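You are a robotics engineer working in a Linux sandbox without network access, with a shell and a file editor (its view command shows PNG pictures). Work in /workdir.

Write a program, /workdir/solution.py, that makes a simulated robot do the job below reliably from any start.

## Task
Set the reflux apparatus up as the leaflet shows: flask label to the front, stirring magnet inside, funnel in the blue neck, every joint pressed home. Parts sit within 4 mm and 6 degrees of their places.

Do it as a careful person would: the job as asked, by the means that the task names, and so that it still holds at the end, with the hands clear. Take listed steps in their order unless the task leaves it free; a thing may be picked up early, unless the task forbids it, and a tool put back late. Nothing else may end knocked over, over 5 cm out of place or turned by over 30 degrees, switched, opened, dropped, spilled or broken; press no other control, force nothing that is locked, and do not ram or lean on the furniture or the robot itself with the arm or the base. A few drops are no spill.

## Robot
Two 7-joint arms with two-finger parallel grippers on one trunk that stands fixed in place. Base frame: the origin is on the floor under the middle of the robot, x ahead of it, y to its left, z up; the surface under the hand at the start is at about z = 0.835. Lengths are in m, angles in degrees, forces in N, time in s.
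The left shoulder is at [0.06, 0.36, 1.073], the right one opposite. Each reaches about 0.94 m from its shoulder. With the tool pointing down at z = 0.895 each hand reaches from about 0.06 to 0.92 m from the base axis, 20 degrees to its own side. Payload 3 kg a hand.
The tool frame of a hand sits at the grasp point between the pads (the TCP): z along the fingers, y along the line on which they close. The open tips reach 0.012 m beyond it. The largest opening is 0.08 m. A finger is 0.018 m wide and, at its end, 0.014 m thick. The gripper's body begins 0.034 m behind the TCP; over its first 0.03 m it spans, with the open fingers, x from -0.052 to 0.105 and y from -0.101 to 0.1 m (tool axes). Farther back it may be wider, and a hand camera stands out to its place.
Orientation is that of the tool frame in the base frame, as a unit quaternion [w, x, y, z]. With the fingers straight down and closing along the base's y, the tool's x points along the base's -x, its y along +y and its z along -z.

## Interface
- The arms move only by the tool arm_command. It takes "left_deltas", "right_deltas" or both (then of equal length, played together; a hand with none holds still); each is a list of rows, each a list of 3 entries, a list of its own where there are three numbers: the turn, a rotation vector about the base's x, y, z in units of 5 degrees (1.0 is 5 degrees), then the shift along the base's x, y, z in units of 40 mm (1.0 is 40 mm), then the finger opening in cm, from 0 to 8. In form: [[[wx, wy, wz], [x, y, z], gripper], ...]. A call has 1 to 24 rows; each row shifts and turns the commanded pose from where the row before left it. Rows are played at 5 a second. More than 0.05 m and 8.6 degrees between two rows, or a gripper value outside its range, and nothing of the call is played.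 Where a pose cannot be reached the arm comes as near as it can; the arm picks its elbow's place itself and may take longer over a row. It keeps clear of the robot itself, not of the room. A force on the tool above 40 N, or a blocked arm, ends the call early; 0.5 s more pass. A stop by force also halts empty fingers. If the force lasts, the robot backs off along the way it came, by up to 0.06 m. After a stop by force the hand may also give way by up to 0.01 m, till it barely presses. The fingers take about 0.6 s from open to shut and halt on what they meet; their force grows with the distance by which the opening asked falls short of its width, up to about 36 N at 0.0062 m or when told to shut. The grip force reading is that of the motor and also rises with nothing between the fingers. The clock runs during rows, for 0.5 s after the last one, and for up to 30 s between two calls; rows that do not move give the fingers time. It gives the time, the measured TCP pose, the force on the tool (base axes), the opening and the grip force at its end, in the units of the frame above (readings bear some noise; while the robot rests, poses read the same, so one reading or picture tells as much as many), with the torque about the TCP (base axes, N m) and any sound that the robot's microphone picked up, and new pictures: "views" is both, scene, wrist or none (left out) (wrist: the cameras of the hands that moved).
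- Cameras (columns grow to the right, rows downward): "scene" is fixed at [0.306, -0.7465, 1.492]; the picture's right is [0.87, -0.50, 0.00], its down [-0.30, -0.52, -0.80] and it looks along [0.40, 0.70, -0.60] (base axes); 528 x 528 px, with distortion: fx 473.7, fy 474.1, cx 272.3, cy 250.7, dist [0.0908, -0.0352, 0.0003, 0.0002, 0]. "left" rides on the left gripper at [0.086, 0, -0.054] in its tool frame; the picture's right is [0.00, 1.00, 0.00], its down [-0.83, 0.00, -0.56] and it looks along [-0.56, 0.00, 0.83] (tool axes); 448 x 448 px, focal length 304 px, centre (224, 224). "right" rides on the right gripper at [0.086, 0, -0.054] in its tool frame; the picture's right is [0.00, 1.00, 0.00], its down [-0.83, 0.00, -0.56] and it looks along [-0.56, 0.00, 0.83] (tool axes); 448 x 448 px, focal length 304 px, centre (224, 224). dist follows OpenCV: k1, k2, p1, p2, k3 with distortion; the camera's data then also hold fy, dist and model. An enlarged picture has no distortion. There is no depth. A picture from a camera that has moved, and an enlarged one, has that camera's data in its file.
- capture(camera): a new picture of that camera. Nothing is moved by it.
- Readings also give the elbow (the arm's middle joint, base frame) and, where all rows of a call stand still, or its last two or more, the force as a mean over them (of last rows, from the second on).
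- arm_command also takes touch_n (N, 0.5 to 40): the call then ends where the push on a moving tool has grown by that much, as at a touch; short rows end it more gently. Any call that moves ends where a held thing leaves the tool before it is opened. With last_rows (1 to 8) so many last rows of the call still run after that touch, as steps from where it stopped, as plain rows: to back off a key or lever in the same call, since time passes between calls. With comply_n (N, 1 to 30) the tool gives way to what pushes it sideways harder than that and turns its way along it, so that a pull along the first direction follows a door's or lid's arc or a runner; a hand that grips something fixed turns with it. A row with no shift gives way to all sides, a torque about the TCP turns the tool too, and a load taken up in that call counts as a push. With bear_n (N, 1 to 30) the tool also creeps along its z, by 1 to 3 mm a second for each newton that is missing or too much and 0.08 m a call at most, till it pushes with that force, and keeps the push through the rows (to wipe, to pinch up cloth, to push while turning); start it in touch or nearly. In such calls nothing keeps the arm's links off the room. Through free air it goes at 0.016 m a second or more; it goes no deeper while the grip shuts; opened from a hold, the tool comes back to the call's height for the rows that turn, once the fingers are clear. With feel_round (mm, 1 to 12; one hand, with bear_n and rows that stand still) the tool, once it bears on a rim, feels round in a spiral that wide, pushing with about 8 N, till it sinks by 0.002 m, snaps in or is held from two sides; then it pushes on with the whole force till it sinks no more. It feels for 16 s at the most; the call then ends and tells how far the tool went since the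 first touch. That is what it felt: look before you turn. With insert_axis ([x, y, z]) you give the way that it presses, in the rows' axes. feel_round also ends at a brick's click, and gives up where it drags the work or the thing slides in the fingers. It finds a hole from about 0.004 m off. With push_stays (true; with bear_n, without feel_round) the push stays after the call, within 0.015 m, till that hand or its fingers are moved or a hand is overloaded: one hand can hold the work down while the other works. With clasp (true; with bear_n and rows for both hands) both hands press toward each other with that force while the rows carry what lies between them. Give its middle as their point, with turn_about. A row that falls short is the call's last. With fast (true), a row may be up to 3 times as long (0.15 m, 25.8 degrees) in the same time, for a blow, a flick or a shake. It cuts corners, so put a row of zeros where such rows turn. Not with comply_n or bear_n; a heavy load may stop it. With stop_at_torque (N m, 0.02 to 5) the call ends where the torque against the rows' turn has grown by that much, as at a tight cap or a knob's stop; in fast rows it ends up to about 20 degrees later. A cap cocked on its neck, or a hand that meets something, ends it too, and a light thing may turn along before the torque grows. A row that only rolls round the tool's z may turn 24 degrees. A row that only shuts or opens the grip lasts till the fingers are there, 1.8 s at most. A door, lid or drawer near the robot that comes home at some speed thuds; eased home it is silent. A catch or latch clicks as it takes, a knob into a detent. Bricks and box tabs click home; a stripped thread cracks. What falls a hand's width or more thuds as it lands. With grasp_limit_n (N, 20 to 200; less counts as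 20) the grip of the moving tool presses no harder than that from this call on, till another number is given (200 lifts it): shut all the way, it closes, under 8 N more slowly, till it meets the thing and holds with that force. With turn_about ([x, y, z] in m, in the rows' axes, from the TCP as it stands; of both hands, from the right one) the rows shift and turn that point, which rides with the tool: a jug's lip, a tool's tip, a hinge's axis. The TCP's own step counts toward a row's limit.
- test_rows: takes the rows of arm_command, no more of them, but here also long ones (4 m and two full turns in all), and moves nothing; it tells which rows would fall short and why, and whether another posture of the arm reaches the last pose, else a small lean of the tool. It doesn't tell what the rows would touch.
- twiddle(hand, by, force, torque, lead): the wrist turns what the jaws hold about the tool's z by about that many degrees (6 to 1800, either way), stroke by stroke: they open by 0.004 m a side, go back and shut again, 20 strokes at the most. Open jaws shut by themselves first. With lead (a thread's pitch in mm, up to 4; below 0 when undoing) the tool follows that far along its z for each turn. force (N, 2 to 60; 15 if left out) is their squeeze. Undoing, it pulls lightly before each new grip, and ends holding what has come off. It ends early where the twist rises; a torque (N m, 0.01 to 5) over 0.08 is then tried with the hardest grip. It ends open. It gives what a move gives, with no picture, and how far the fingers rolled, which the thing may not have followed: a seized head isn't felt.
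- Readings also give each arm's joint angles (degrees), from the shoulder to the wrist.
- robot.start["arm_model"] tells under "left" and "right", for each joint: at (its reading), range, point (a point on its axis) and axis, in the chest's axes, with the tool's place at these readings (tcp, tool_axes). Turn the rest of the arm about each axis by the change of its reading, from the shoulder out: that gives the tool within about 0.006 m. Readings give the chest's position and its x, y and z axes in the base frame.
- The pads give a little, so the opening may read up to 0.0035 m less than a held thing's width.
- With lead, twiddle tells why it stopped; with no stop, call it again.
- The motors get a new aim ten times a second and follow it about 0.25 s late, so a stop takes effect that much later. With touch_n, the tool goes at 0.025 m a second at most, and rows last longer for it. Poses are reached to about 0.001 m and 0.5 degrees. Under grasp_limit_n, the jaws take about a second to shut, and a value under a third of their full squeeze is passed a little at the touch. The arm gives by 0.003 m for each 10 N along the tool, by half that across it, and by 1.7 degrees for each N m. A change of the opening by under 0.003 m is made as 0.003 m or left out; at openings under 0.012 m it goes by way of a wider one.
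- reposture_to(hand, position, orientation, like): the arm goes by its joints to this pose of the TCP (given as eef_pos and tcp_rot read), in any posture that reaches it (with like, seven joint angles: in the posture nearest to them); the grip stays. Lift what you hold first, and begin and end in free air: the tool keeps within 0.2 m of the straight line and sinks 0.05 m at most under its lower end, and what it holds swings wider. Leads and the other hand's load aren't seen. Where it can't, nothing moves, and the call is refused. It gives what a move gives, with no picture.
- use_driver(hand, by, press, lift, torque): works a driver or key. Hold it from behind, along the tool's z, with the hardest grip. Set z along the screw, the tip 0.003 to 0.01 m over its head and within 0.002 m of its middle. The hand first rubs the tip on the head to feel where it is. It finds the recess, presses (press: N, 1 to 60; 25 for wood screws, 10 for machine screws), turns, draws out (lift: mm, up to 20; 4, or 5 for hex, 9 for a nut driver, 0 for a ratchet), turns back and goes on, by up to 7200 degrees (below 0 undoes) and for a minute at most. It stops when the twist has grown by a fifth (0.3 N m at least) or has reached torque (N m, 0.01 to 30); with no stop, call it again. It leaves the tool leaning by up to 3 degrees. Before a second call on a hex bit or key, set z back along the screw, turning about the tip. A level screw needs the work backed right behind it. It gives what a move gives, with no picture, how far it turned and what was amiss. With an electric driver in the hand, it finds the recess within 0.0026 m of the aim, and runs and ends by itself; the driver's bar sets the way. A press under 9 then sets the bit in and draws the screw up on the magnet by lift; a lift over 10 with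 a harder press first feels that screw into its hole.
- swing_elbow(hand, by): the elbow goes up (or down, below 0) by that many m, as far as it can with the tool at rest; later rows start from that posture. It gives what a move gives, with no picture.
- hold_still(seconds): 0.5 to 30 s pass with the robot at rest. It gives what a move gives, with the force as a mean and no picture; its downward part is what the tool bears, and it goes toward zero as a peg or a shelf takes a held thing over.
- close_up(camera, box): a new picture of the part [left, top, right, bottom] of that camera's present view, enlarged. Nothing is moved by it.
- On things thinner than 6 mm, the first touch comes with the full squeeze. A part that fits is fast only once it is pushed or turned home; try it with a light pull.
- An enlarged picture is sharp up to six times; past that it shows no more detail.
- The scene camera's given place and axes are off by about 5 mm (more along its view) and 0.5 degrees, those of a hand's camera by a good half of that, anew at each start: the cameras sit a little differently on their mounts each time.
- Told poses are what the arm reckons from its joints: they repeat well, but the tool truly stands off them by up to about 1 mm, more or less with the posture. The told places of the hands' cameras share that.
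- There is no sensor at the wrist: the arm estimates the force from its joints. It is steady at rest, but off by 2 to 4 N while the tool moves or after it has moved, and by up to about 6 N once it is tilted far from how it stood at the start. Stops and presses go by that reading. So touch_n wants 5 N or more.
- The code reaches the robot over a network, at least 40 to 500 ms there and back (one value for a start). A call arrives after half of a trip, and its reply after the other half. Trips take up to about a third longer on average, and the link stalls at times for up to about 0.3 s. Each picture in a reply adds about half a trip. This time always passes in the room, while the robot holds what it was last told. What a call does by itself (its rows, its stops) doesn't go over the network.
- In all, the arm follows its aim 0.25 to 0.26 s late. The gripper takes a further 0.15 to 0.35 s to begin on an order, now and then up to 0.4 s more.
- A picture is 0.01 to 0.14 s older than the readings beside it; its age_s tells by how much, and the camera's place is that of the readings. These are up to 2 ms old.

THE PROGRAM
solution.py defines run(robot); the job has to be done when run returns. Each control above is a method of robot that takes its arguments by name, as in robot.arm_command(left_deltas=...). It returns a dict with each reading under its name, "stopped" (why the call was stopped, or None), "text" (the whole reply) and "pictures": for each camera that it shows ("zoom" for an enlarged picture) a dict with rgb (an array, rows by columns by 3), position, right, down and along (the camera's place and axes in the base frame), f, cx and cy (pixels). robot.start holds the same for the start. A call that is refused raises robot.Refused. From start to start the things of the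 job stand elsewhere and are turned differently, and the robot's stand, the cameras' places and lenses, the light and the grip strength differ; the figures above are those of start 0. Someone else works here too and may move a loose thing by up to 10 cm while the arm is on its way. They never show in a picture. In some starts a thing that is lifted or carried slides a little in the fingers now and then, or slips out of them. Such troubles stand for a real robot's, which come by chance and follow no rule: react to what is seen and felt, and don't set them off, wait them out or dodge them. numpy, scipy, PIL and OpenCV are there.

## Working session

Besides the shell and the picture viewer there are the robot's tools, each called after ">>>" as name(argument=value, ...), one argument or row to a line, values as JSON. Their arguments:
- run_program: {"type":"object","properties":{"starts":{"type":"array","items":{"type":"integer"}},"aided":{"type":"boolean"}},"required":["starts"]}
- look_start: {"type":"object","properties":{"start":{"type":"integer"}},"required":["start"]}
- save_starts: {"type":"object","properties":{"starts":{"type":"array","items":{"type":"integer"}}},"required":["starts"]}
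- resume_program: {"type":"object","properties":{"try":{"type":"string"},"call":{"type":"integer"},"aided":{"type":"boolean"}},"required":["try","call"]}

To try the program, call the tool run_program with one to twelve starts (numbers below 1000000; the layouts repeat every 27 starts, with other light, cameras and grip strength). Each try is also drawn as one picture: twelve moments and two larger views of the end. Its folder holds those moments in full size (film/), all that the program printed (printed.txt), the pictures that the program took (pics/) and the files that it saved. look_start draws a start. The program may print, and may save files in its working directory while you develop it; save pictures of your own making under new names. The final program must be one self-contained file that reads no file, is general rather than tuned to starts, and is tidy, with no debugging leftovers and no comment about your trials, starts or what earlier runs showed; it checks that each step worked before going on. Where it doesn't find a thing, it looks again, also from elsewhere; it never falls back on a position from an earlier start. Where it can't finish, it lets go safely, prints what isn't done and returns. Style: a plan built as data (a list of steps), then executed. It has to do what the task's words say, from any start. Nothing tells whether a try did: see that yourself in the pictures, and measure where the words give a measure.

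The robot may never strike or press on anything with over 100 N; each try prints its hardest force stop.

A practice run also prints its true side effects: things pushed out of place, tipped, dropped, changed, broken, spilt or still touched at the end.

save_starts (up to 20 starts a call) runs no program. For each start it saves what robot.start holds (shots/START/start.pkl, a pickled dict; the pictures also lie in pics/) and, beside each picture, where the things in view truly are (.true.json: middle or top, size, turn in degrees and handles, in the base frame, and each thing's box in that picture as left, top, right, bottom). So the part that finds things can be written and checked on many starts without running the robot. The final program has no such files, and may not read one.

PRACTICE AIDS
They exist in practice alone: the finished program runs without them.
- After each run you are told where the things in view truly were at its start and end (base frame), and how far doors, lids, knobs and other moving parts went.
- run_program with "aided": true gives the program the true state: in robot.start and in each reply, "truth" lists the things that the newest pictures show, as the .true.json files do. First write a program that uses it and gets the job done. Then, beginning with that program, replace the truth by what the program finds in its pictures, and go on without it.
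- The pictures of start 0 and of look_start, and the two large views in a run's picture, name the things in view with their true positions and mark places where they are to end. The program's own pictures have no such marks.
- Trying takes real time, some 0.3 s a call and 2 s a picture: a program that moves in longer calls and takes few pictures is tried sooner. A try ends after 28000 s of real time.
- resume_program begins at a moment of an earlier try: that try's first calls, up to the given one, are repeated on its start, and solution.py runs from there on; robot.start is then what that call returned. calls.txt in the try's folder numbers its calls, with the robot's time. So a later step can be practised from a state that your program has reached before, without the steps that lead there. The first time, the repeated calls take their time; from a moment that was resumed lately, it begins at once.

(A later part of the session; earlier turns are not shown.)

View /tmp/m.png

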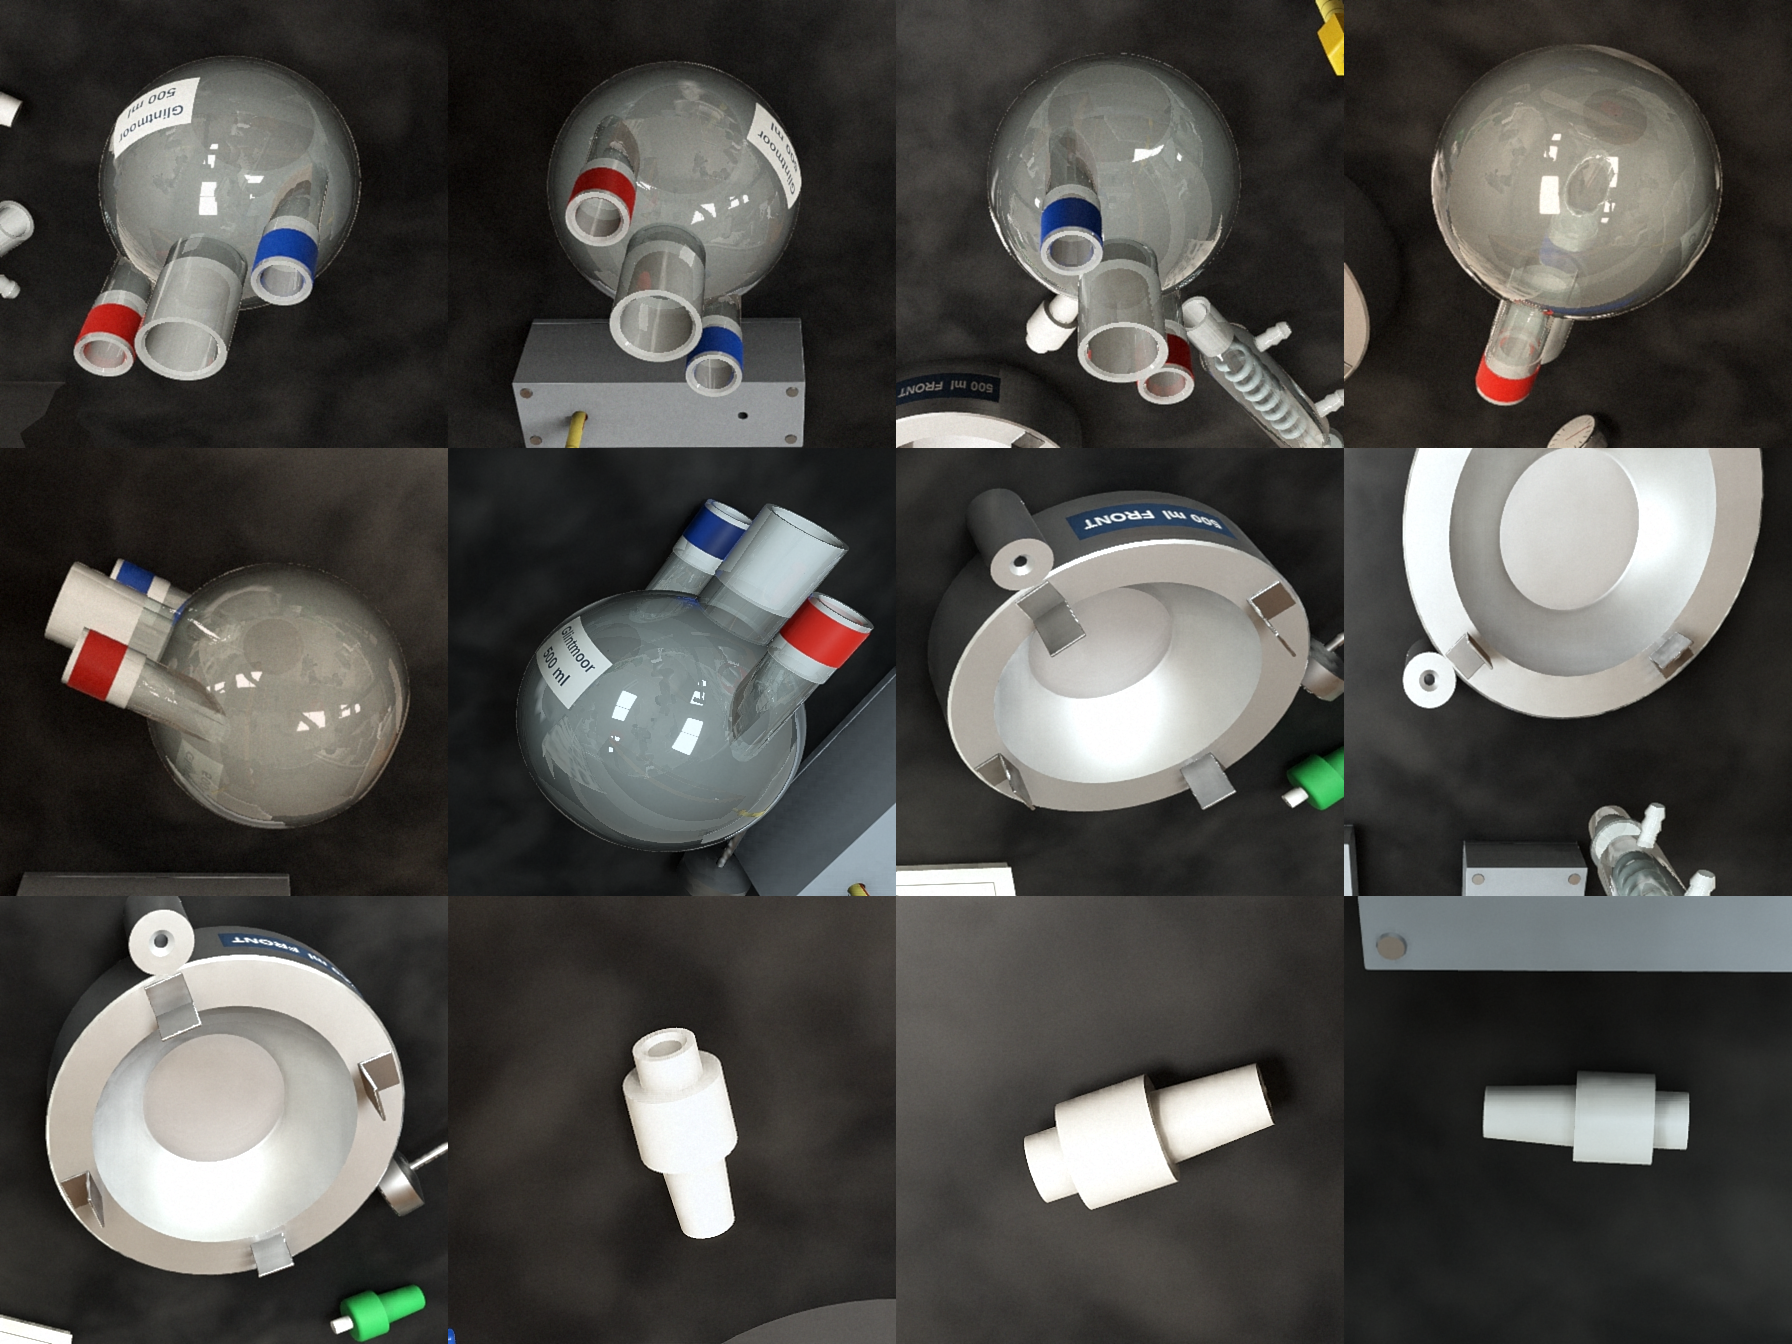

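```bash
cd /workdir; ls -la; ls src tools runs | head -80; cat src/a_geom.py
```

```text
total 40
drwxr-xr-x  8 agent agent 4096 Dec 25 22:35 .
drwxr-xr-x 22 root  root  4096 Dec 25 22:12 ..
drwxr-xr-x  2 agent agent 4096 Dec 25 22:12 pics
drwxr-xr-x 21 agent agent 4096 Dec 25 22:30 runs
drwxr-xr-x 22 agent agent 4096 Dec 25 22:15 shots
-rw-r--r--  1 agent agent 3632 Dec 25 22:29 solution.py
drwxr-xr-x  2 agent agent 4096 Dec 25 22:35 src
drwxr-xr-x  3 agent agent 4096 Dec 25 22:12 start0
drwxr-xr-x  2 agent agent 4096 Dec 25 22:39 tools
runs:
002_start0
003_start0
004_start0
005_start0
005_start16
005_start8
006_start0
007_start0
007_start1
007_start10
007_start11
007_start2
007_start3
007_start4
007_start5
007_start6
007_start7
007_start8
007_start9

src:
a_geom.py
c_fit.py

tools:
base.py
cal.py
cal12.pkl
dev.py
mont.py
tab.py
import itertools

import cv2
import numpy as np
from scipy import ndimage
from scipy.optimize import least_squares
from scipy.spatial import cKDTree
from scipy.spatial.transform import Rotation

# ---------------------------------------------------------------- frames

MM = 0.001
TABLE = 0.835
EX, EY, EZ = np.eye(3)
DOWN = np.diag([-1.0, 1.0, -1.0])
HANDS = ("left", "right")
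OTHER = {"left": "right", "right": "left"}
SIDE = {"left": 1.0, "right": -1.0}


def unit(v):
    v = np.asarray(v, float)
    return v / np.maximum(np.linalg.norm(v, axis=-1, keepdims=True), 1e-12)


def turn(axis, degrees):
    return Rotation.from_rotvec(unit(axis) * np.radians(degrees)).as_matrix()


def rotvec(R):
    return Rotation.from_matrix(R).as_rotvec()


def frame(R=None, p=None):
    T = np.eye(4)
    if R is not None:
        T[:3, :3] = R
    if p is not None:
        T[:3, 3] = p
    return T


def inverse(T):
    return frame(T[:3, :3].T, -T[:3, :3].T @ T[:3, 3])


def apply(T, points):
    return np.asarray(points, float) @ T[:3, :3].T + T[:3, 3]


def shifted(T, offset):
    return frame(T[:3, :3], T[:3, 3] + offset)


def turned_about(T, R, point):
    return frame(R @ T[:3, :3], point + R @ (T[:3, 3] - point))


def axes_from(z, x_hint=EX):
    """A rotation with this z axis, its x axis as near to the hint as can be."""
    z = unit(z)
    x = x_hint - z * (z @ x_hint)
    if np.linalg.norm(x) < 1e-6:
        x = np.cross(z, EY if abs(z[1]) < 0.9 else EZ)
    x = unit(x)
    return np.stack([x, np.cross(z, x), z], 1)


def angle_between(a, b):
    return float(np.degrees(np.arccos(np.clip(unit(a) @ unit(b), -1, 1))))


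def heading(v):
    return float(np.degrees(np.arctan2(v[1], v[0])))


def wrap(degrees, period=360.0):
    return (degrees + period / 2) % period - period / 2


def separation(A, B):
    """Distance (m) and angle (degrees) between two frames."""
    return (float(np.linalg.norm(A[:3, 3] - B[:3, 3])),
            float(np.degrees(np.linalg.norm(rotvec(A[:3, :3].T @ B[:3, :3])))))


def blend(A, B, share):
    """The frame that lies this share of the straight way from A to B."""
    R = Rotation.from_rotvec(share * rotvec(B[:3, :3] @ A[:3, :3].T)).as_matrix()
    return frame(R @ A[:3, :3], A[:3, 3] + share * (B[:3, 3] - A[:3, 3]))


# ---------------------------------------------------------------- shapes

NOTHING, WHITE, GLASS, BLUE, GREEN, RED, YELLOW, ORANGE, STEEL, GREY, BLACK, NAVY = range(12)
COLOURS = np.array([[45, 45, 45], [215, 215, 210], [120, 125, 125], [25, 70, 170], [30, 150, 60],
                    [190, 30, 25], [220, 190, 40], [175, 115, 70], [165, 160, 158], [150, 155, 160],
                    [25, 25, 25], [25, 45, 75]], float)


class Shape:
    """A rigid thing made of cone frustums and boxes, with lines marked on it. Sizes are given in mm."""

    def __init__(self):
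        self.cones = np.zeros((0, 10))
        self.boxes = []
        self.marks = np.zeros((0, 14))
        self._skin = {}

    def lathe(self, profile, base=(0, 0, 0), axis=EZ):
        """Add a turned body; the profile is a list of (z0, z1, r0, r1, material)."""
        axis = unit(axis)
        for z0, z1, r0, r1, material in profile:
            start = (np.asarray(base, float) + axis * z0) * MM
            self.cones = np.vstack([self.cones, [*start, *axis, (z1 - z0) * MM, r0 * MM, r1 * MM, material]])
        return self

    def box(self, low, high, material, R=np.eye(3), base=(0, 0, 0)):
        low, high = np.asarray(low, float), np.asarray(high, float)
        self.boxes.append((frame(R, (R @ (low + high) / 2 + base) * MM), abs(high - low) / 2 * MM, material))
        return self

    def mark(self, start, end, face, inward, inside, outside):
        """Add a border between two materials on a face; inward points to the first material."""
        self.marks = np.vstack([self.marks, [*np.multiply(start, MM), *np.multiply(end, MM),
                                             *unit(face), *unit(inward), inside, outside]])
        return self

    def ring(self, centre, radius, inside, outside, face=EZ):
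        R = axes_from(face)
        a = np.linspace(0, 2 * np.pi, 25)
        spokes = np.outer(np.cos(a), R[:, 0]) + np.outer(np.sin(a), R[:, 1])
        rim = np.asarray(centre, float) + spokes * radius * 1.005
        for k in range(24):
            self.mark(rim[k], rim[k + 1], face, -spokes[k] - spokes[k + 1], inside, outside)
        return self

    def cast(self, origin, rays, shrink=0.0):
        """Distance to the first surface along each unit ray, and its material."""
        hits, materials = [np.full((len(rays), 1), 9.0)], [[NOTHING]]
        with np.errstate(all="ignore"):
            if len(self.cones):
                axis, length = self.cones[:, 3:6], self.cones[:, 6]
                slope = (self.cones[:, 8] - self.cones[:, 7]) / length
                o = origin - self.cones[:, :3]
                oz, dz = (o * axis).sum(1), rays @ axis.T
                radius = self.cones[:, 7] - shrink * np.hypot(1, slope) + slope * oz
                a = 1 - dz * dz * (1 + slope * slope)
                b = rays @ o.T - dz * (oz + slope * radius)
                c = (o * o).sum(1) - oz * oz - radius * radius
                t = (-b - np.sqrt(b * b - a * c)) / a
                z = oz + t * dz
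                t = np.where((z >= shrink) & (z <= length - shrink) & (t > 0), t, 9.0)
                cap = (np.where(dz > 0, shrink, length - shrink) - oz) / dz
                hits.append(np.minimum(t, np.where(((a * cap + 2 * b) * cap + c <= 0) & (cap > 0), cap, 9.0)))
                materials.append(self.cones[:, 9])
            for T, half, material in self.boxes:
                o, d = (origin - T[:3, 3]) @ T[:3, :3], rays @ T[:3, :3]
                middle, reach = -o / d, (half - shrink) / abs(d)
                near, far = (middle - reach).max(1), (middle + reach).min(1)
                hits.append(np.where((near <= far) & (near > 0), near, 9.0)[:, None])
                materials.append([material])
        hits = np.hstack(hits)
        return hits.min(1), np.concatenate(materials).astype(int)[hits.argmin(1)]

    def distance(self, points):
        """Signed distance of points from the shape."""
        best = np.full(len(points), 9.0)
        for cone in self.cones:
            d = points - cone[:3]
            z = d @ cone[3:6]
            slope = (cone[8] - cone[7]) / cone[6]
            across = np.sqrt(np.maximum((d * d).sum(1) - z * z, 0)) - cone[7] - slope * np.clip(z, 0, cone[6])
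            along = abs(z - cone[6] / 2) - cone[6] / 2
            outside = np.hypot(np.maximum(across, 0), np.maximum(along, 0))
            best = np.minimum(best, outside + np.minimum(np.maximum(across, along), 0))
        for T, half, _ in self.boxes:
            q = abs((points - T[:3, 3]) @ T[:3, :3]) - half
            best = np.minimum(best, np.linalg.norm(np.maximum(q, 0), axis=1) + np.minimum(q.max(1), 0))
        return best

    def skin(self, step=0.003):
        """Points that cover the surface."""
        if step not in self._skin:
            points = []
            for cone in self.cones:
                R, (length, r0, r1) = axes_from(cone[3:6]), cone[6:9]
                rows = [(s * length, r0 + s * (r1 - r0))
                        for s in np.linspace(0, 1, 2 + int(np.hypot(length, r1 - r0) / step))]
                rows += [(z, r) for z, rim in ((0, r0), (length, r1)) for r in np.arange(0, rim, step)]
                for z, r in rows:
                    a = np.linspace(0, 2 * np.pi, 4 * (1 + int(1.6 * r / step)), endpoint=False)
                    points.append(np.c_[r * np.cos(a), r * np.sin(a), np.full(len(a), z)] @ R.T + cone[:3])
            for T, half, _ in self.boxes:
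                ticks = [np.linspace(-h, h, 2 + int(2 * h / step)) for h in half]
                for k in range(3):
                    face = ticks[:k] + [ticks[k][[0, -1]]] + ticks[k + 1:]
                    points.append(apply(T, np.stack(np.meshgrid(*face), -1).reshape(-1, 3)))
            points = np.vstack(points)
            self._skin[step] = points[self.distance(points) > -0.5 * MM]
        return self._skin[step]

    def outline(self, eye, step):
        """Points and tangents of all the lines that may show as edges from this eye."""
        lines, points, tangents = [], [], []
        for cone in self.cones:
            base, axis, (length, r0, r1) = cone[:3], cone[3:6], cone[6:9]
            R = axes_from(axis, eye - base)
            e = (eye - base) @ R
            cos = (r0 + (r1 - r0) / length * e[2]) / max(e[0], 1e-9)
            if abs(cos) < 1:
                for sign in (1, -1):
                    spoke = R @ [cos, sign * np.sqrt(1 - cos * cos), 0]
                    lines.append((base + r0 * spoke, base + r1 * spoke + length * axis))
            for z, r in ((0, r0), (length, r1)):
                a = np.linspace(0, 2 * np.pi, max(6, int(2 * np.pi * r / step)), endpoint=False)
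                points.append(base + z * axis + r * (np.outer(np.cos(a), R[:, 0]) + np.outer(np.sin(a), R[:, 1])))
                tangents.append(np.outer(-np.sin(a), R[:, 0]) + np.outer(np.cos(a), R[:, 1]))
        for T, half, _ in self.boxes:
            for k, a, b in itertools.product(range(3), (1, -1), (1, -1)):
                lines.append(apply(T, [half * np.insert([a, b], k, end) for end in (1, -1)]))
        for start, end in lines:
            n = max(1, int(round(np.linalg.norm(end - start) / step)))
            points.append(start + np.outer((np.arange(n) + 0.5) / n, end - start))
            tangents.append(np.tile(unit(end - start), (n, 1)))
        return np.vstack(points + [np.zeros((0, 3))]), np.vstack(tangents + [np.zeros((0, 3))])

    def marked(self, eye, step):
        """Points on the marks that face this eye, each with the row of its mark."""
        marks = self.marks[(unit(eye - self.marks[:, :3]) * self.marks[:, 6:9]).sum(1) > 0.2]
        run = np.r_[0, np.cumsum(np.linalg.norm(marks[:, 3:6] - marks[:, :3], axis=1))]
        at = np.arange(step / 2, run[-1], step)
        k = np.searchsorted(run, at) - 1
        marks = marks[k]
        return marks[:, :3] + unit(marks[:, 3:6] - marks[:, :3]) * (at - run[k])[:, None], marks
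```

```bash
cd /workdir; cat src/c_fit.py; cat tools/dev.py; cat tools/base.py; cat tools/cal.py
```

```text
# ---------------------------------------------------------------- pictures and pose fitting

class View:
    """A picture with its camera pose, and the placed shapes (the hands) that may hide things in it."""

    def __init__(self, picture, correction=np.eye(4), screens=()):
        u, _, w = np.linalg.svd(np.stack([picture["right"], picture["down"], picture["along"]], 1))
        self.told = frame(u @ w, picture["position"])
        self.pose = self.told @ correction
        self.rgb = np.asarray(picture["rgb"])
        self.size = self.rgb.shape[0]
        self.f, self.centre = picture["f"], np.array([picture["cx"], picture["cy"]])
        self.screens = list(screens)
        self._tones = {}

    @property
    def eye(self):
        return self.pose[:3, 3]

    def project(self, points):
        """Pixel coordinates and depth."""
        q = (np.asarray(points) - self.eye) @ self.pose[:3, :3]
        return q[..., :2] / np.maximum(q[..., 2:], 1e-3) * self.f + self.centre, q[..., 2]

    def rays(self, pixels):
        xy = (np.asarray(pixels, float) - self.centre) / self.f
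        return unit(np.concatenate([xy, np.ones_like(xy[..., :1])], -1)) @ self.pose[:3, :3].T

    def tones(self, blur):
        """The picture with its bright end compressed, blurred by so many pixels."""
        blur = round(blur * 2) / 2
        if blur not in self._tones:
            self._tones[blur] = cv2.GaussianBlur(compress(self.rgb), (0, 0), max(blur, 0.6))
        return self._tones[blur]

    def sees(self, points, others=(), border=3):
        """Which points lie in the picture and are hidden by none of the placed shapes."""
        pixels, depth = self.project(points)
        seen = (depth > 0.02) & (pixels > border).all(1) & (pixels < self.size - border).all(1)
        for shape, T in [*self.screens, *others]:
            if seen.any():
                eye = apply(inverse(T), self.eye)
                way = (points[seen] - self.eye) @ T[:3, :3]
                seen[seen] = shape.cast(eye, unit(way))[0] > np.linalg.norm(way, axis=1) - 0.5 * MM
        return seen


def compress(rgb):
    return np.sqrt((np.asarray(rgb, np.float32) + 8) / 263)


def sample(image, pixels):
    """Bilinear values of an image at a two-dimensional array of pixel coordinates."""
    pixels = (pixels - 0.5).astype(np.float32)
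    return cv2.remap(image, pixels[..., 0], pixels[..., 1], cv2.INTER_LINEAR, borderMode=cv2.BORDER_REPLICATE)


def visible_edges(shape, T, view, step, others):
    """Edge points of a placed shape: place, pixel, pixel normal and the materials on both sides."""
    eye = apply(inverse(T), view.eye)
    points, tangents = shape.outline(eye, step)
    count = len(points)
    extra, marks = shape.marked(eye, step)
    points = np.vstack([points, extra])
    tangents = np.vstack([tangents, unit(marks[:, 3:6] - marks[:, :3])])
    rays, reach = unit(points - eye), np.linalg.norm(points - eye, axis=1)
    across = np.cross(rays, tangents)
    keep = (np.linalg.norm(across, axis=1) > 0.25) & (shape.cast(eye, rays, 0.1 * MM)[0] > reach - 1.5 * MM)
    across = unit(across)
    ahead, behind = (shape.cast(eye, unit(points[:count] + sign * 0.2 * MM * across[:count] - eye))[1]
                     for sign in (1, -1))
    inward = (across[count:] * marks[:, 9:12]).sum(1) > 0
    ahead = np.r_[ahead, np.where(inward, marks[:, 12], marks[:, 13])].astype(int)
    behind = np.r_[behind, np.where(inward, marks[:, 13], marks[:, 12])].astype(int)
    keep &= ahead != behind
    points, tangents, across = apply(T, points[keep]), tangents[keep] @ T[:3, :3].T, across[keep] @ T[:3, :3].T
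    seen = view.sees(points + across * MM, others) & view.sees(points - across * MM, others)
    points, tangents, across = points[seen], tangents[seen], across[seen]
    pixels = view.project(points)[0]
    normals = unit(view.project(points + tangents * 0.1 * MM)[0] - pixels)[:, ::-1] * [1, -1]
    normals *= np.sign((normals * (view.project(points + across * 0.1 * MM)[0] - pixels)).sum(1))[:, None]
    return points, pixels, normals, ahead[keep][seen], behind[keep][seen]


class EdgeProfiles:
    """Edge strength across every model edge of every view, as a function of a small change of pose."""

    BINS = 24

    def __init__(self, shape, T, views, centre, reach, step, others):
        motions, strengths, pitches, view_of = [np.zeros((0, 6))], [np.zeros((0, 2 * self.BINS + 1))], [], []
        for k, view in enumerate(views):
            points, pixels, normals, ahead, behind = visible_edges(shape, T, view, step, others)
            if len(points) == 0:
                continue
            depth = view.project(points)[1]
            metres = np.median(depth) / view.f
            pitch = max(0.5, reach / metres / self.BINS)
            offsets = np.arange(-self.BINS - 1, self.BINS + 2) * pitch
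            grid = pixels[:, None] + normals[:, None] * offsets[:, None]
            along = (normals[:, ::-1] * [1, -1])[:, None] * max(1.0, 0.3 * step / metres)
            blur = max(0.5, 0.7 * pitch)
            tones = sum(sample(view.tones(blur), grid + side * along) for side in (-1, 0, 1)) / 3
            slope = (tones[:, 2:] - tones[:, :-2]) / (2 * pitch) * np.hypot(blur, 0.8) * 2.5
            size = np.linalg.norm(slope, axis=2)
            expected = unit(compress(COLOURS[ahead]) - compress(COLOURS[behind]))
            agree = np.maximum((slope * expected[:, None]).sum(2) / (size + 1e-6), 0)
            unsure = np.where((ahead == NOTHING) | (behind == NOTHING), 0.4, 0.1)[:, None]
            strengths.append(size * (unsure + (1 - unsure) * agree ** 2))
            xy = (pixels - view.centre) / view.f
            push = np.c_[normals, -(normals * xy).sum(1)] @ view.pose[:3, :3].T * (view.f / depth / pitch)[:, None]
            motions.append(np.c_[push, np.cross(points - centre, push)])
            pitches += [pitch * metres] * len(points)
            view_of += [k] * len(points)
        self.motion, self.raw = np.vstack(motions), np.vstack(strengths)
        self.strength = self.raw ** 2 / (self.raw ** 2 + 0.12 ** 2)
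        self.pitch, self.view_of = np.array(pitches), np.array(view_of, int)

    def search(self, mean, root, rng):
        """The change of pose, drawn from a Gaussian and then narrowed, that meets the most edges."""
        rows = np.arange(len(self.motion))[::1 + len(self.motion) // 500]
        centre, spread = np.zeros(6), np.eye(6)
        for width in (2.5, 2.0, 1.5, 1.0):
            table = ndimage.gaussian_filter1d(self.strength[rows], width, axis=1)
            table[:, [0, -1]] = table.mean()
            draws = centre + rng.standard_normal((1500, 6)) @ spread.T
            bins = np.clip(np.rint((mean + draws @ root.T) @ self.motion[rows].T) + self.BINS, 0, 2 * self.BINS)
            score = table[np.arange(len(rows)), bins.astype(int)].mean(1) - 0.002 * (draws ** 2).sum(1)
            best = draws[np.argsort(-score)[:25]]
            centre, spread = best[:5].mean(0), np.linalg.cholesky(np.cov(best.T) + 0.002 * np.eye(6))
        return mean + root @ best[0]

    def settle(self, change, mean, information, width):
        """Robust least squares onto the nearest strong edges; gives the change and its information."""
        low, mid, high = self.raw[:, :-2], self.raw[:, 1:-1], self.raw[:, 2:]
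        peaks = np.where((mid > low) & (mid >= high), self.strength[:, 1:-1] * np.sqrt(mid), 0)
        places = np.arange(1 - self.BINS, self.BINS) + np.clip(
            0.5 * (high - low) / np.maximum(2 * mid - low - high, 1e-9), -0.5, 0.5)
        worth = min(1.0, 40 * len(set(self.view_of)) / len(self.motion))
        for sigma in np.geomspace(width, max(width / 3, 0.2 * MM), 8):
            bins = np.maximum(sigma / self.pitch, 1.2)
            gap = places - (self.motion @ change)[:, None]
            pull = peaks * np.exp(-0.5 * (gap / bins[:, None]) ** 2)
            total = pull.sum(1) + 1e-9
            weight = worth * total / (total + 0.1) / bins ** 2
            normal = (self.motion * weight[:, None]).T @ self.motion + information
            change = change + np.linalg.solve(normal, self.motion.T @ (weight * (pull * gap).sum(1) / total)
                                              + information @ (mean - change))
        return change, normal

    def support(self, change):
        """For each edge point, how strong an edge lies on it."""
        gap = abs(np.arange(-self.BINS, self.BINS + 1) - (self.motion @ change)[:, None])
        return (self.strength * (gap <= np.maximum(0.5 * MM / self.pitch, 1.6)[:, None])).max(1)


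class Fit:
    """A fitted pose, the share of its edges that the views show, and how loosely they fix it (m)."""

    def __init__(self, pose, quality=0.0, by_view=(), looseness=1.0):
        self.pose, self.quality, self.by_view, self.looseness = pose, quality, by_view, looseness


def fit_pose(shape, T, views, shift=3 * MM, tilt=5.0, others=(), axes=np.eye(3), pivot=None, step=None):
    """Refine a pose from the edges in the views.

    shift (m) and tilt (degrees) are the expected errors along and about the given axes, at the pivot.
    """
    skin = shape.skin(0.006)
    pivot = (skin.min(0) + skin.max(0)) / 2 if pivot is None else np.asarray(pivot, float)
    extent = np.linalg.norm(skin - pivot, axis=1).max()
    step = step or float(np.clip(extent / 20, 1 * MM, 3 * MM))
    shift, tilt = np.ones(3) * shift, np.ones(3) * np.radians(tilt)
    root = np.zeros((6, 6))
    root[:3, :3], root[3:, 3:] = axes * shift, axes * tilt
    information = np.linalg.inv(root @ root.T)
    wide = max(2.0 * np.hypot(shift.max(), 0.7 * extent * np.median(tilt)), 2 * MM)
    first, rng, result = T, np.random.default_rng(0), Fit(T)
    for stage, reach in enumerate((wide, max(wide / 3, 2 * MM), 1.5 * MM)):
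        centre = apply(T, pivot)
        mean = np.r_[apply(first, pivot) - centre, rotvec(first[:3, :3] @ T[:3, :3].T)]
        edges = EdgeProfiles(shape, T, views, centre, reach, step, others)
        if len(edges.motion) < 12:
            return Fit(T)
        change = edges.search(mean, root, rng) if stage == 0 else np.zeros(6)
        change, normal = edges.settle(change, mean, information, reach / (8, 4, 4)[stage])
        T = shifted(turned_about(T, Rotation.from_rotvec(change[3:]).as_matrix(), centre), change[:3])
        support = edges.support(change)
        by_view = [support[edges.view_of == k].mean() if (edges.view_of == k).sum() >= 8 else np.nan
                   for k in range(len(views))]
        result = Fit(T, support.mean(), by_view, np.sqrt(np.linalg.eigvalsh(np.linalg.inv(normal)[:3, :3])[-1]))
    return result
import sys,glob,pickle,os,time
sys.path.insert(0,'/workdir/tools')
_src=''.join(open(f).read() for f in sorted(glob.glob('/workdir/src/*.py')))
open('/tmp/lib_all.py','w').write(_src)
exec(compile(_src,'/tmp/lib_all.py','exec'))
from PIL import Image
np.set_printoptions(precision=3,suppress=True,linewidth=200)
def overlay(view,items,scale=1,others=()):
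    im=cv2.resize(view.rgb,None,fx=scale,fy=scale,interpolation=cv2.INTER_CUBIC)
    for shape,T in items:
        d=np.linalg.norm(T[:3,3]-view.eye)
        p,u,n,a,b=visible_edges(shape,T,view,max(5*d/view.f/scale,0.0003),others)
        for q in u: cv2.circle(im,(int((q[0]*scale-.5)*16),int((q[1]*scale-.5)*16)),12,(255,0,255),-1,cv2.LINE_AA,4)
    return im
def tile(ims,cols,out='/tmp/m.png',size=None):
    if size: ims=[cv2.resize(i,(size,int(size*i.shape[0]/i.shape[1])),interpolation=cv2.INTER_AREA) for i in ims]
    w=max(i.shape[1] for i in ims);h=max(i.shape[0] for i in ims)
    m=np.zeros((h*((len(ims)+cols-1)//cols),w*cols,3),np.uint8)
    for k,i in enumerate(ims): m[k//cols*h:k//cols*h+i.shape[0],k%cols*w:k%cols*w+i.shape[1]]=i
    Image.fromarray(m).save(out)
def load(s):
    return pickle.load(open(sorted(glob.glob(f'/workdir/runs/00[78]_start{s}/survey.pkl'))[-1],'rb'))
def truths(D):
    T={}
    for v in D:
        for t in v.get('truth') or []: T[t['name']]=t
    return T
_MOUNT=frame(np.array([[0,1,0],[-.8267,0,-.5626],[-.5626,0,.8267]]).T,[0.086,0,-0.054])
def calview(s,v,_C={}):
    if not _C: _C.update(pickle.load(open('/workdir/tools/cal12.pkl','rb')))
    c=_C[s];k=int(v['cam']=='left'); w=View(v)
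    R=w.told[:3,:3]@Rotation.from_rotvec(c['rot'][k]*1e-3).as_matrix()
    P=(w.told@inverse(_MOUNT))[:3,3]-c['off'][k]+(k-.5)*c['lr']*1e-3+[0,0,0.00075]
    w.pose=frame(R,P-R@c['pc'][k]); return w
def unwrap(view,T,zr,rr,k=6):
    z=T[:3,2];mid=T[:3,3]+z*np.mean(zr)*MM;s=unit(np.cross(z,view.eye-mid))
    Z,Rr=np.meshgrid(np.arange(zr[0]*k,zr[1]*k)/k+.5/k,np.arange(-rr*k,rr*k)/k+.5/k)
    im=sample(view.rgb,view.project(T[:3,3]+Z[...,None]*MM*z+Rr[...,None]*MM*s)[0]).copy()
    for a in range(0,zr[1],5):
        x=int((a-zr[0])*k); cv2.line(im,(x,0),(x,8 if a%10 else 14),(255,255,0),1)
        if a%10==0:
            cv2.putText(im,str(a),(x+2,24),0,0.4,(255,255,0),1)
        for r in range(-(rr//5)*5,rr,5): im[int((r+rr)*k),min(x,im.shape[1]-1)]=(255,0,255); im[int((r+rr)*k)-1,min(x,im.shape[1]-1)]=(255,0,255)
    cv2.putText(im,'%.0f'%angle_between(z,view.eye-mid),(2,im.shape[0]-4),0,0.4,(0,255,255),1)
    return im
import numpy as np
from scipy.spatial.transform import Rotation as Rot
def Rq(q): return Rot.from_quat([q[1],q[2],q[3],q[0]]).as_matrix()
def rv(v): return Rot.from_rotvec(np.radians(v)).as_matrix()
DOWN=np.diag([-1.,1,-1])
class Bot:
    def __init__(s,robot):
        s.r=robot; s.st=robot.start; s.g={'left':8.,'right':8.}
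    def pose(s,h): return np.array(s.st[h+'_eef_pos']),Rq(s.st[h+'_tcp_rot'])
    def rows(s,h,p,R,g=None,step=0.04,ang=8,frm=None):
        p0,R0=frm or s.pose(h)
        if R is None: R=R0
        w=np.degrees(Rot.from_matrix(R@R0.T).as_rotvec()); d=np.array(p)-p0
        n=int(max(1,np.ceil(np.linalg.norm(d)/step),np.ceil(np.linalg.norm(w)/ang)))
        if g is not None: s.g[h]=g
        return [[list(map(float,w/n/5)),list(map(float,d/n/0.04)),float(s.g[h])] for _ in range(n)]
    def play(s,h,rows,**k):
        for i in range(0,len(rows),24):
            s.st=s.r.arm_command(**{h+'_deltas':rows[i:i+24]},**k)
            if s.st['stopped']: print('STOP',s.st['stopped']); break
        return s.st
    def go(s,h,p,R=None,g=None,step=0.04,ang=8,**k):
        return s.play(h,s.rows(h,p,R,g,step,ang),**k)
CAMP=np.array([0.086,0,-0.054]); 
def proj(pic,P):
    d=np.asarray(P,float)-pic['position']; z=d@pic['along']
    return np.stack([pic['cx']+pic['f']*(d@pic['right'])/z,pic['cy']+pic['f']*(d@pic['down'])/z],-1)
def viewpose(target,dist,az,el):
    # camera looks at target heading az, el below horizontal
    R=rv([0,0,az])@rv([0,el-56,0])@DOWN
    al=R@np.array([-0.5626,0,0.8267])
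    c=np.array(target)-dist*al
    return c-R@CAMP,R
def zoom(b,cam,P,size):
    pic=b.pic[cam]
    u=proj(pic,P); d=(np.array(P)-pic['position'])@pic['along']; s=max(37,size/2*pic['f']/d)
    n=pic['rgb'].shape[0]
    u=np.clip(u,s,n-s)
    return b.r.close_up(camera=cam,box=[int(u[0]-s),int(u[1]-s),int(u[0]+s),int(u[1]+s)])
import pickle,sys,numpy as np,cv2,itertools,time
from scipy.optimize import least_squares
from scipy.spatial.transform import Rotation as Rot
np.set_printoptions(precision=3,suppress=True,linewidth=200)
def axes(v): return np.stack([v['right'],v['down'],v['along']],1)
def ortho(R):
    u,_,w=np.linalg.svd(R);return u@w
sift=cv2.SIFT_create(2500,contrastThreshold=0.01,enable_precise_upscale=True)
def feats(v):
    g=cv2.cvtColor(v['rgb'],cv2.COLOR_RGB2GRAY)
    g=(np.sqrt(g/255.)*255).astype(np.uint8)
    m=np.full(g.shape,255,np.uint8); m[290:,:130]=0; m[290:,318:]=0
    k,d=sift.detectAndCompute(g,m)
    return np.array([p.pt for p in k])+0.5,d,np.array([p.size for p in k])
def rays(v,uv): return np.c_[(uv-[v['cx'],v['cy']])/v['f'],np.ones(len(uv))]
def calib(V,perview=0):
    F=[feats(v) for v in V]; M=[]
    Rs=np.array([ortho(axes(v)) for v in V]); Cs=np.array([v['position'] for v in V])
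    for i,j in itertools.combinations(range(len(V)),2):
        ms=cv2.BFMatcher().knnMatch(F[i][1],F[j][1],k=2)
        g=np.array([(a.queryIdx,a.trainIdx) for a,b in ms if a.distance<0.8*b.distance])
        if len(g)==0: continue
        a=rays(V[i],F[i][0][g[:,0]]);b=rays(V[j],F[j][0][g[:,1]])
        A=a@Rs[i].T;B=b@Rs[j].T;n=np.cross(A,B);t=Cs[j]-Cs[i];nn=np.linalg.norm(n,axis=1)
        gap=n@t/nn; s=np.einsum('ij,ij->i',np.cross(t,B),n)/nn**2;u=np.einsum('ij,ij->i',np.cross(t,A),n)/nn**2
        ok=(abs(gap)<0.012)&(s>0.15)&(u>0.15)&(s<0.8)&(u<0.8)&(F[i][2][g[:,0]]<12)
        for k in np.where(ok)[0]: M.append((i,j,a[k],b[k],s[k],u[k]))
    I=np.array([m[0] for m in M]);J=np.array([m[1] for m in M]);a=np.array([m[2] for m in M]);b=np.array([m[3] for m in M]);s=np.array([np.hypot(m[4],m[5]) for m in M])
    H=np.array([v['cam']=='left' for v in V]).astype(int)
    def res(x):
        c=x[:12].reshape(2,6)
        R=Rs@Rot.from_rotvec(c[H,3:]*1e-3).as_matrix(); C=Cs+np.einsum('nij,nj->ni',Rs,c[H,:3]*1e-3)
        if perview: C=C+x[12:].reshape(-1,3)*1e-3
        A=np.einsum('nij,nj->ni',R[I],a);B=np.einsum('nij,nj->ni',R[J],b);n=np.cross(A,B)
        gap=np.einsum('ij,ij->i',n,C[J]-C[I])/np.linalg.norm(n,axis=1)
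        return gap/s*304
    def f(x,sc):
        r=res(x)/sc; r=np.sign(r)*np.sqrt(np.log1p(r*r))*sc/0.4
        return np.r_[r,x[:12]/np.tile([3,3,3,5,5,5],2),x[12:]/max(perview,1e-9)]
    x=np.zeros(12+(3*len(V) if perview else 0))
    for sc in(3,1,0.5): o=least_squares(f,x,args=(sc,)); x=o.x
    r=res(x); sd=np.sqrt(np.diag(np.linalg.inv(o.jac.T@o.jac)))
    print(len(M),'med',np.median(abs(r)),'inl',(abs(r)<0.7).sum(),'cross',((H[I]!=H[J])&(abs(r)<0.7)).sum());print(x[:12].reshape(2,6),'\n sd',sd[:12])
    if perview: print(x[12:].reshape(-1,3).T)
    return x
if __name__=='__main__':
  for s in (0,8,16):
    D=pickle.load(open(f'runs/005_start{s}/survey.pkl','rb')); V=[v for v in D if v['tag']=='survey']
    calib(V); calib(V,0.5)
    for v in (V[0],V[1],V[-1]):
        p,R=v['pose']; print(R.T@(v['position']-p)*1000, np.degrees(Rot.from_matrix(np.array([[0,1,0],[-.8267,0,-.5626],[-.5626,0,.8267]])@R.T@axes(v)).as_rotvec()))
```

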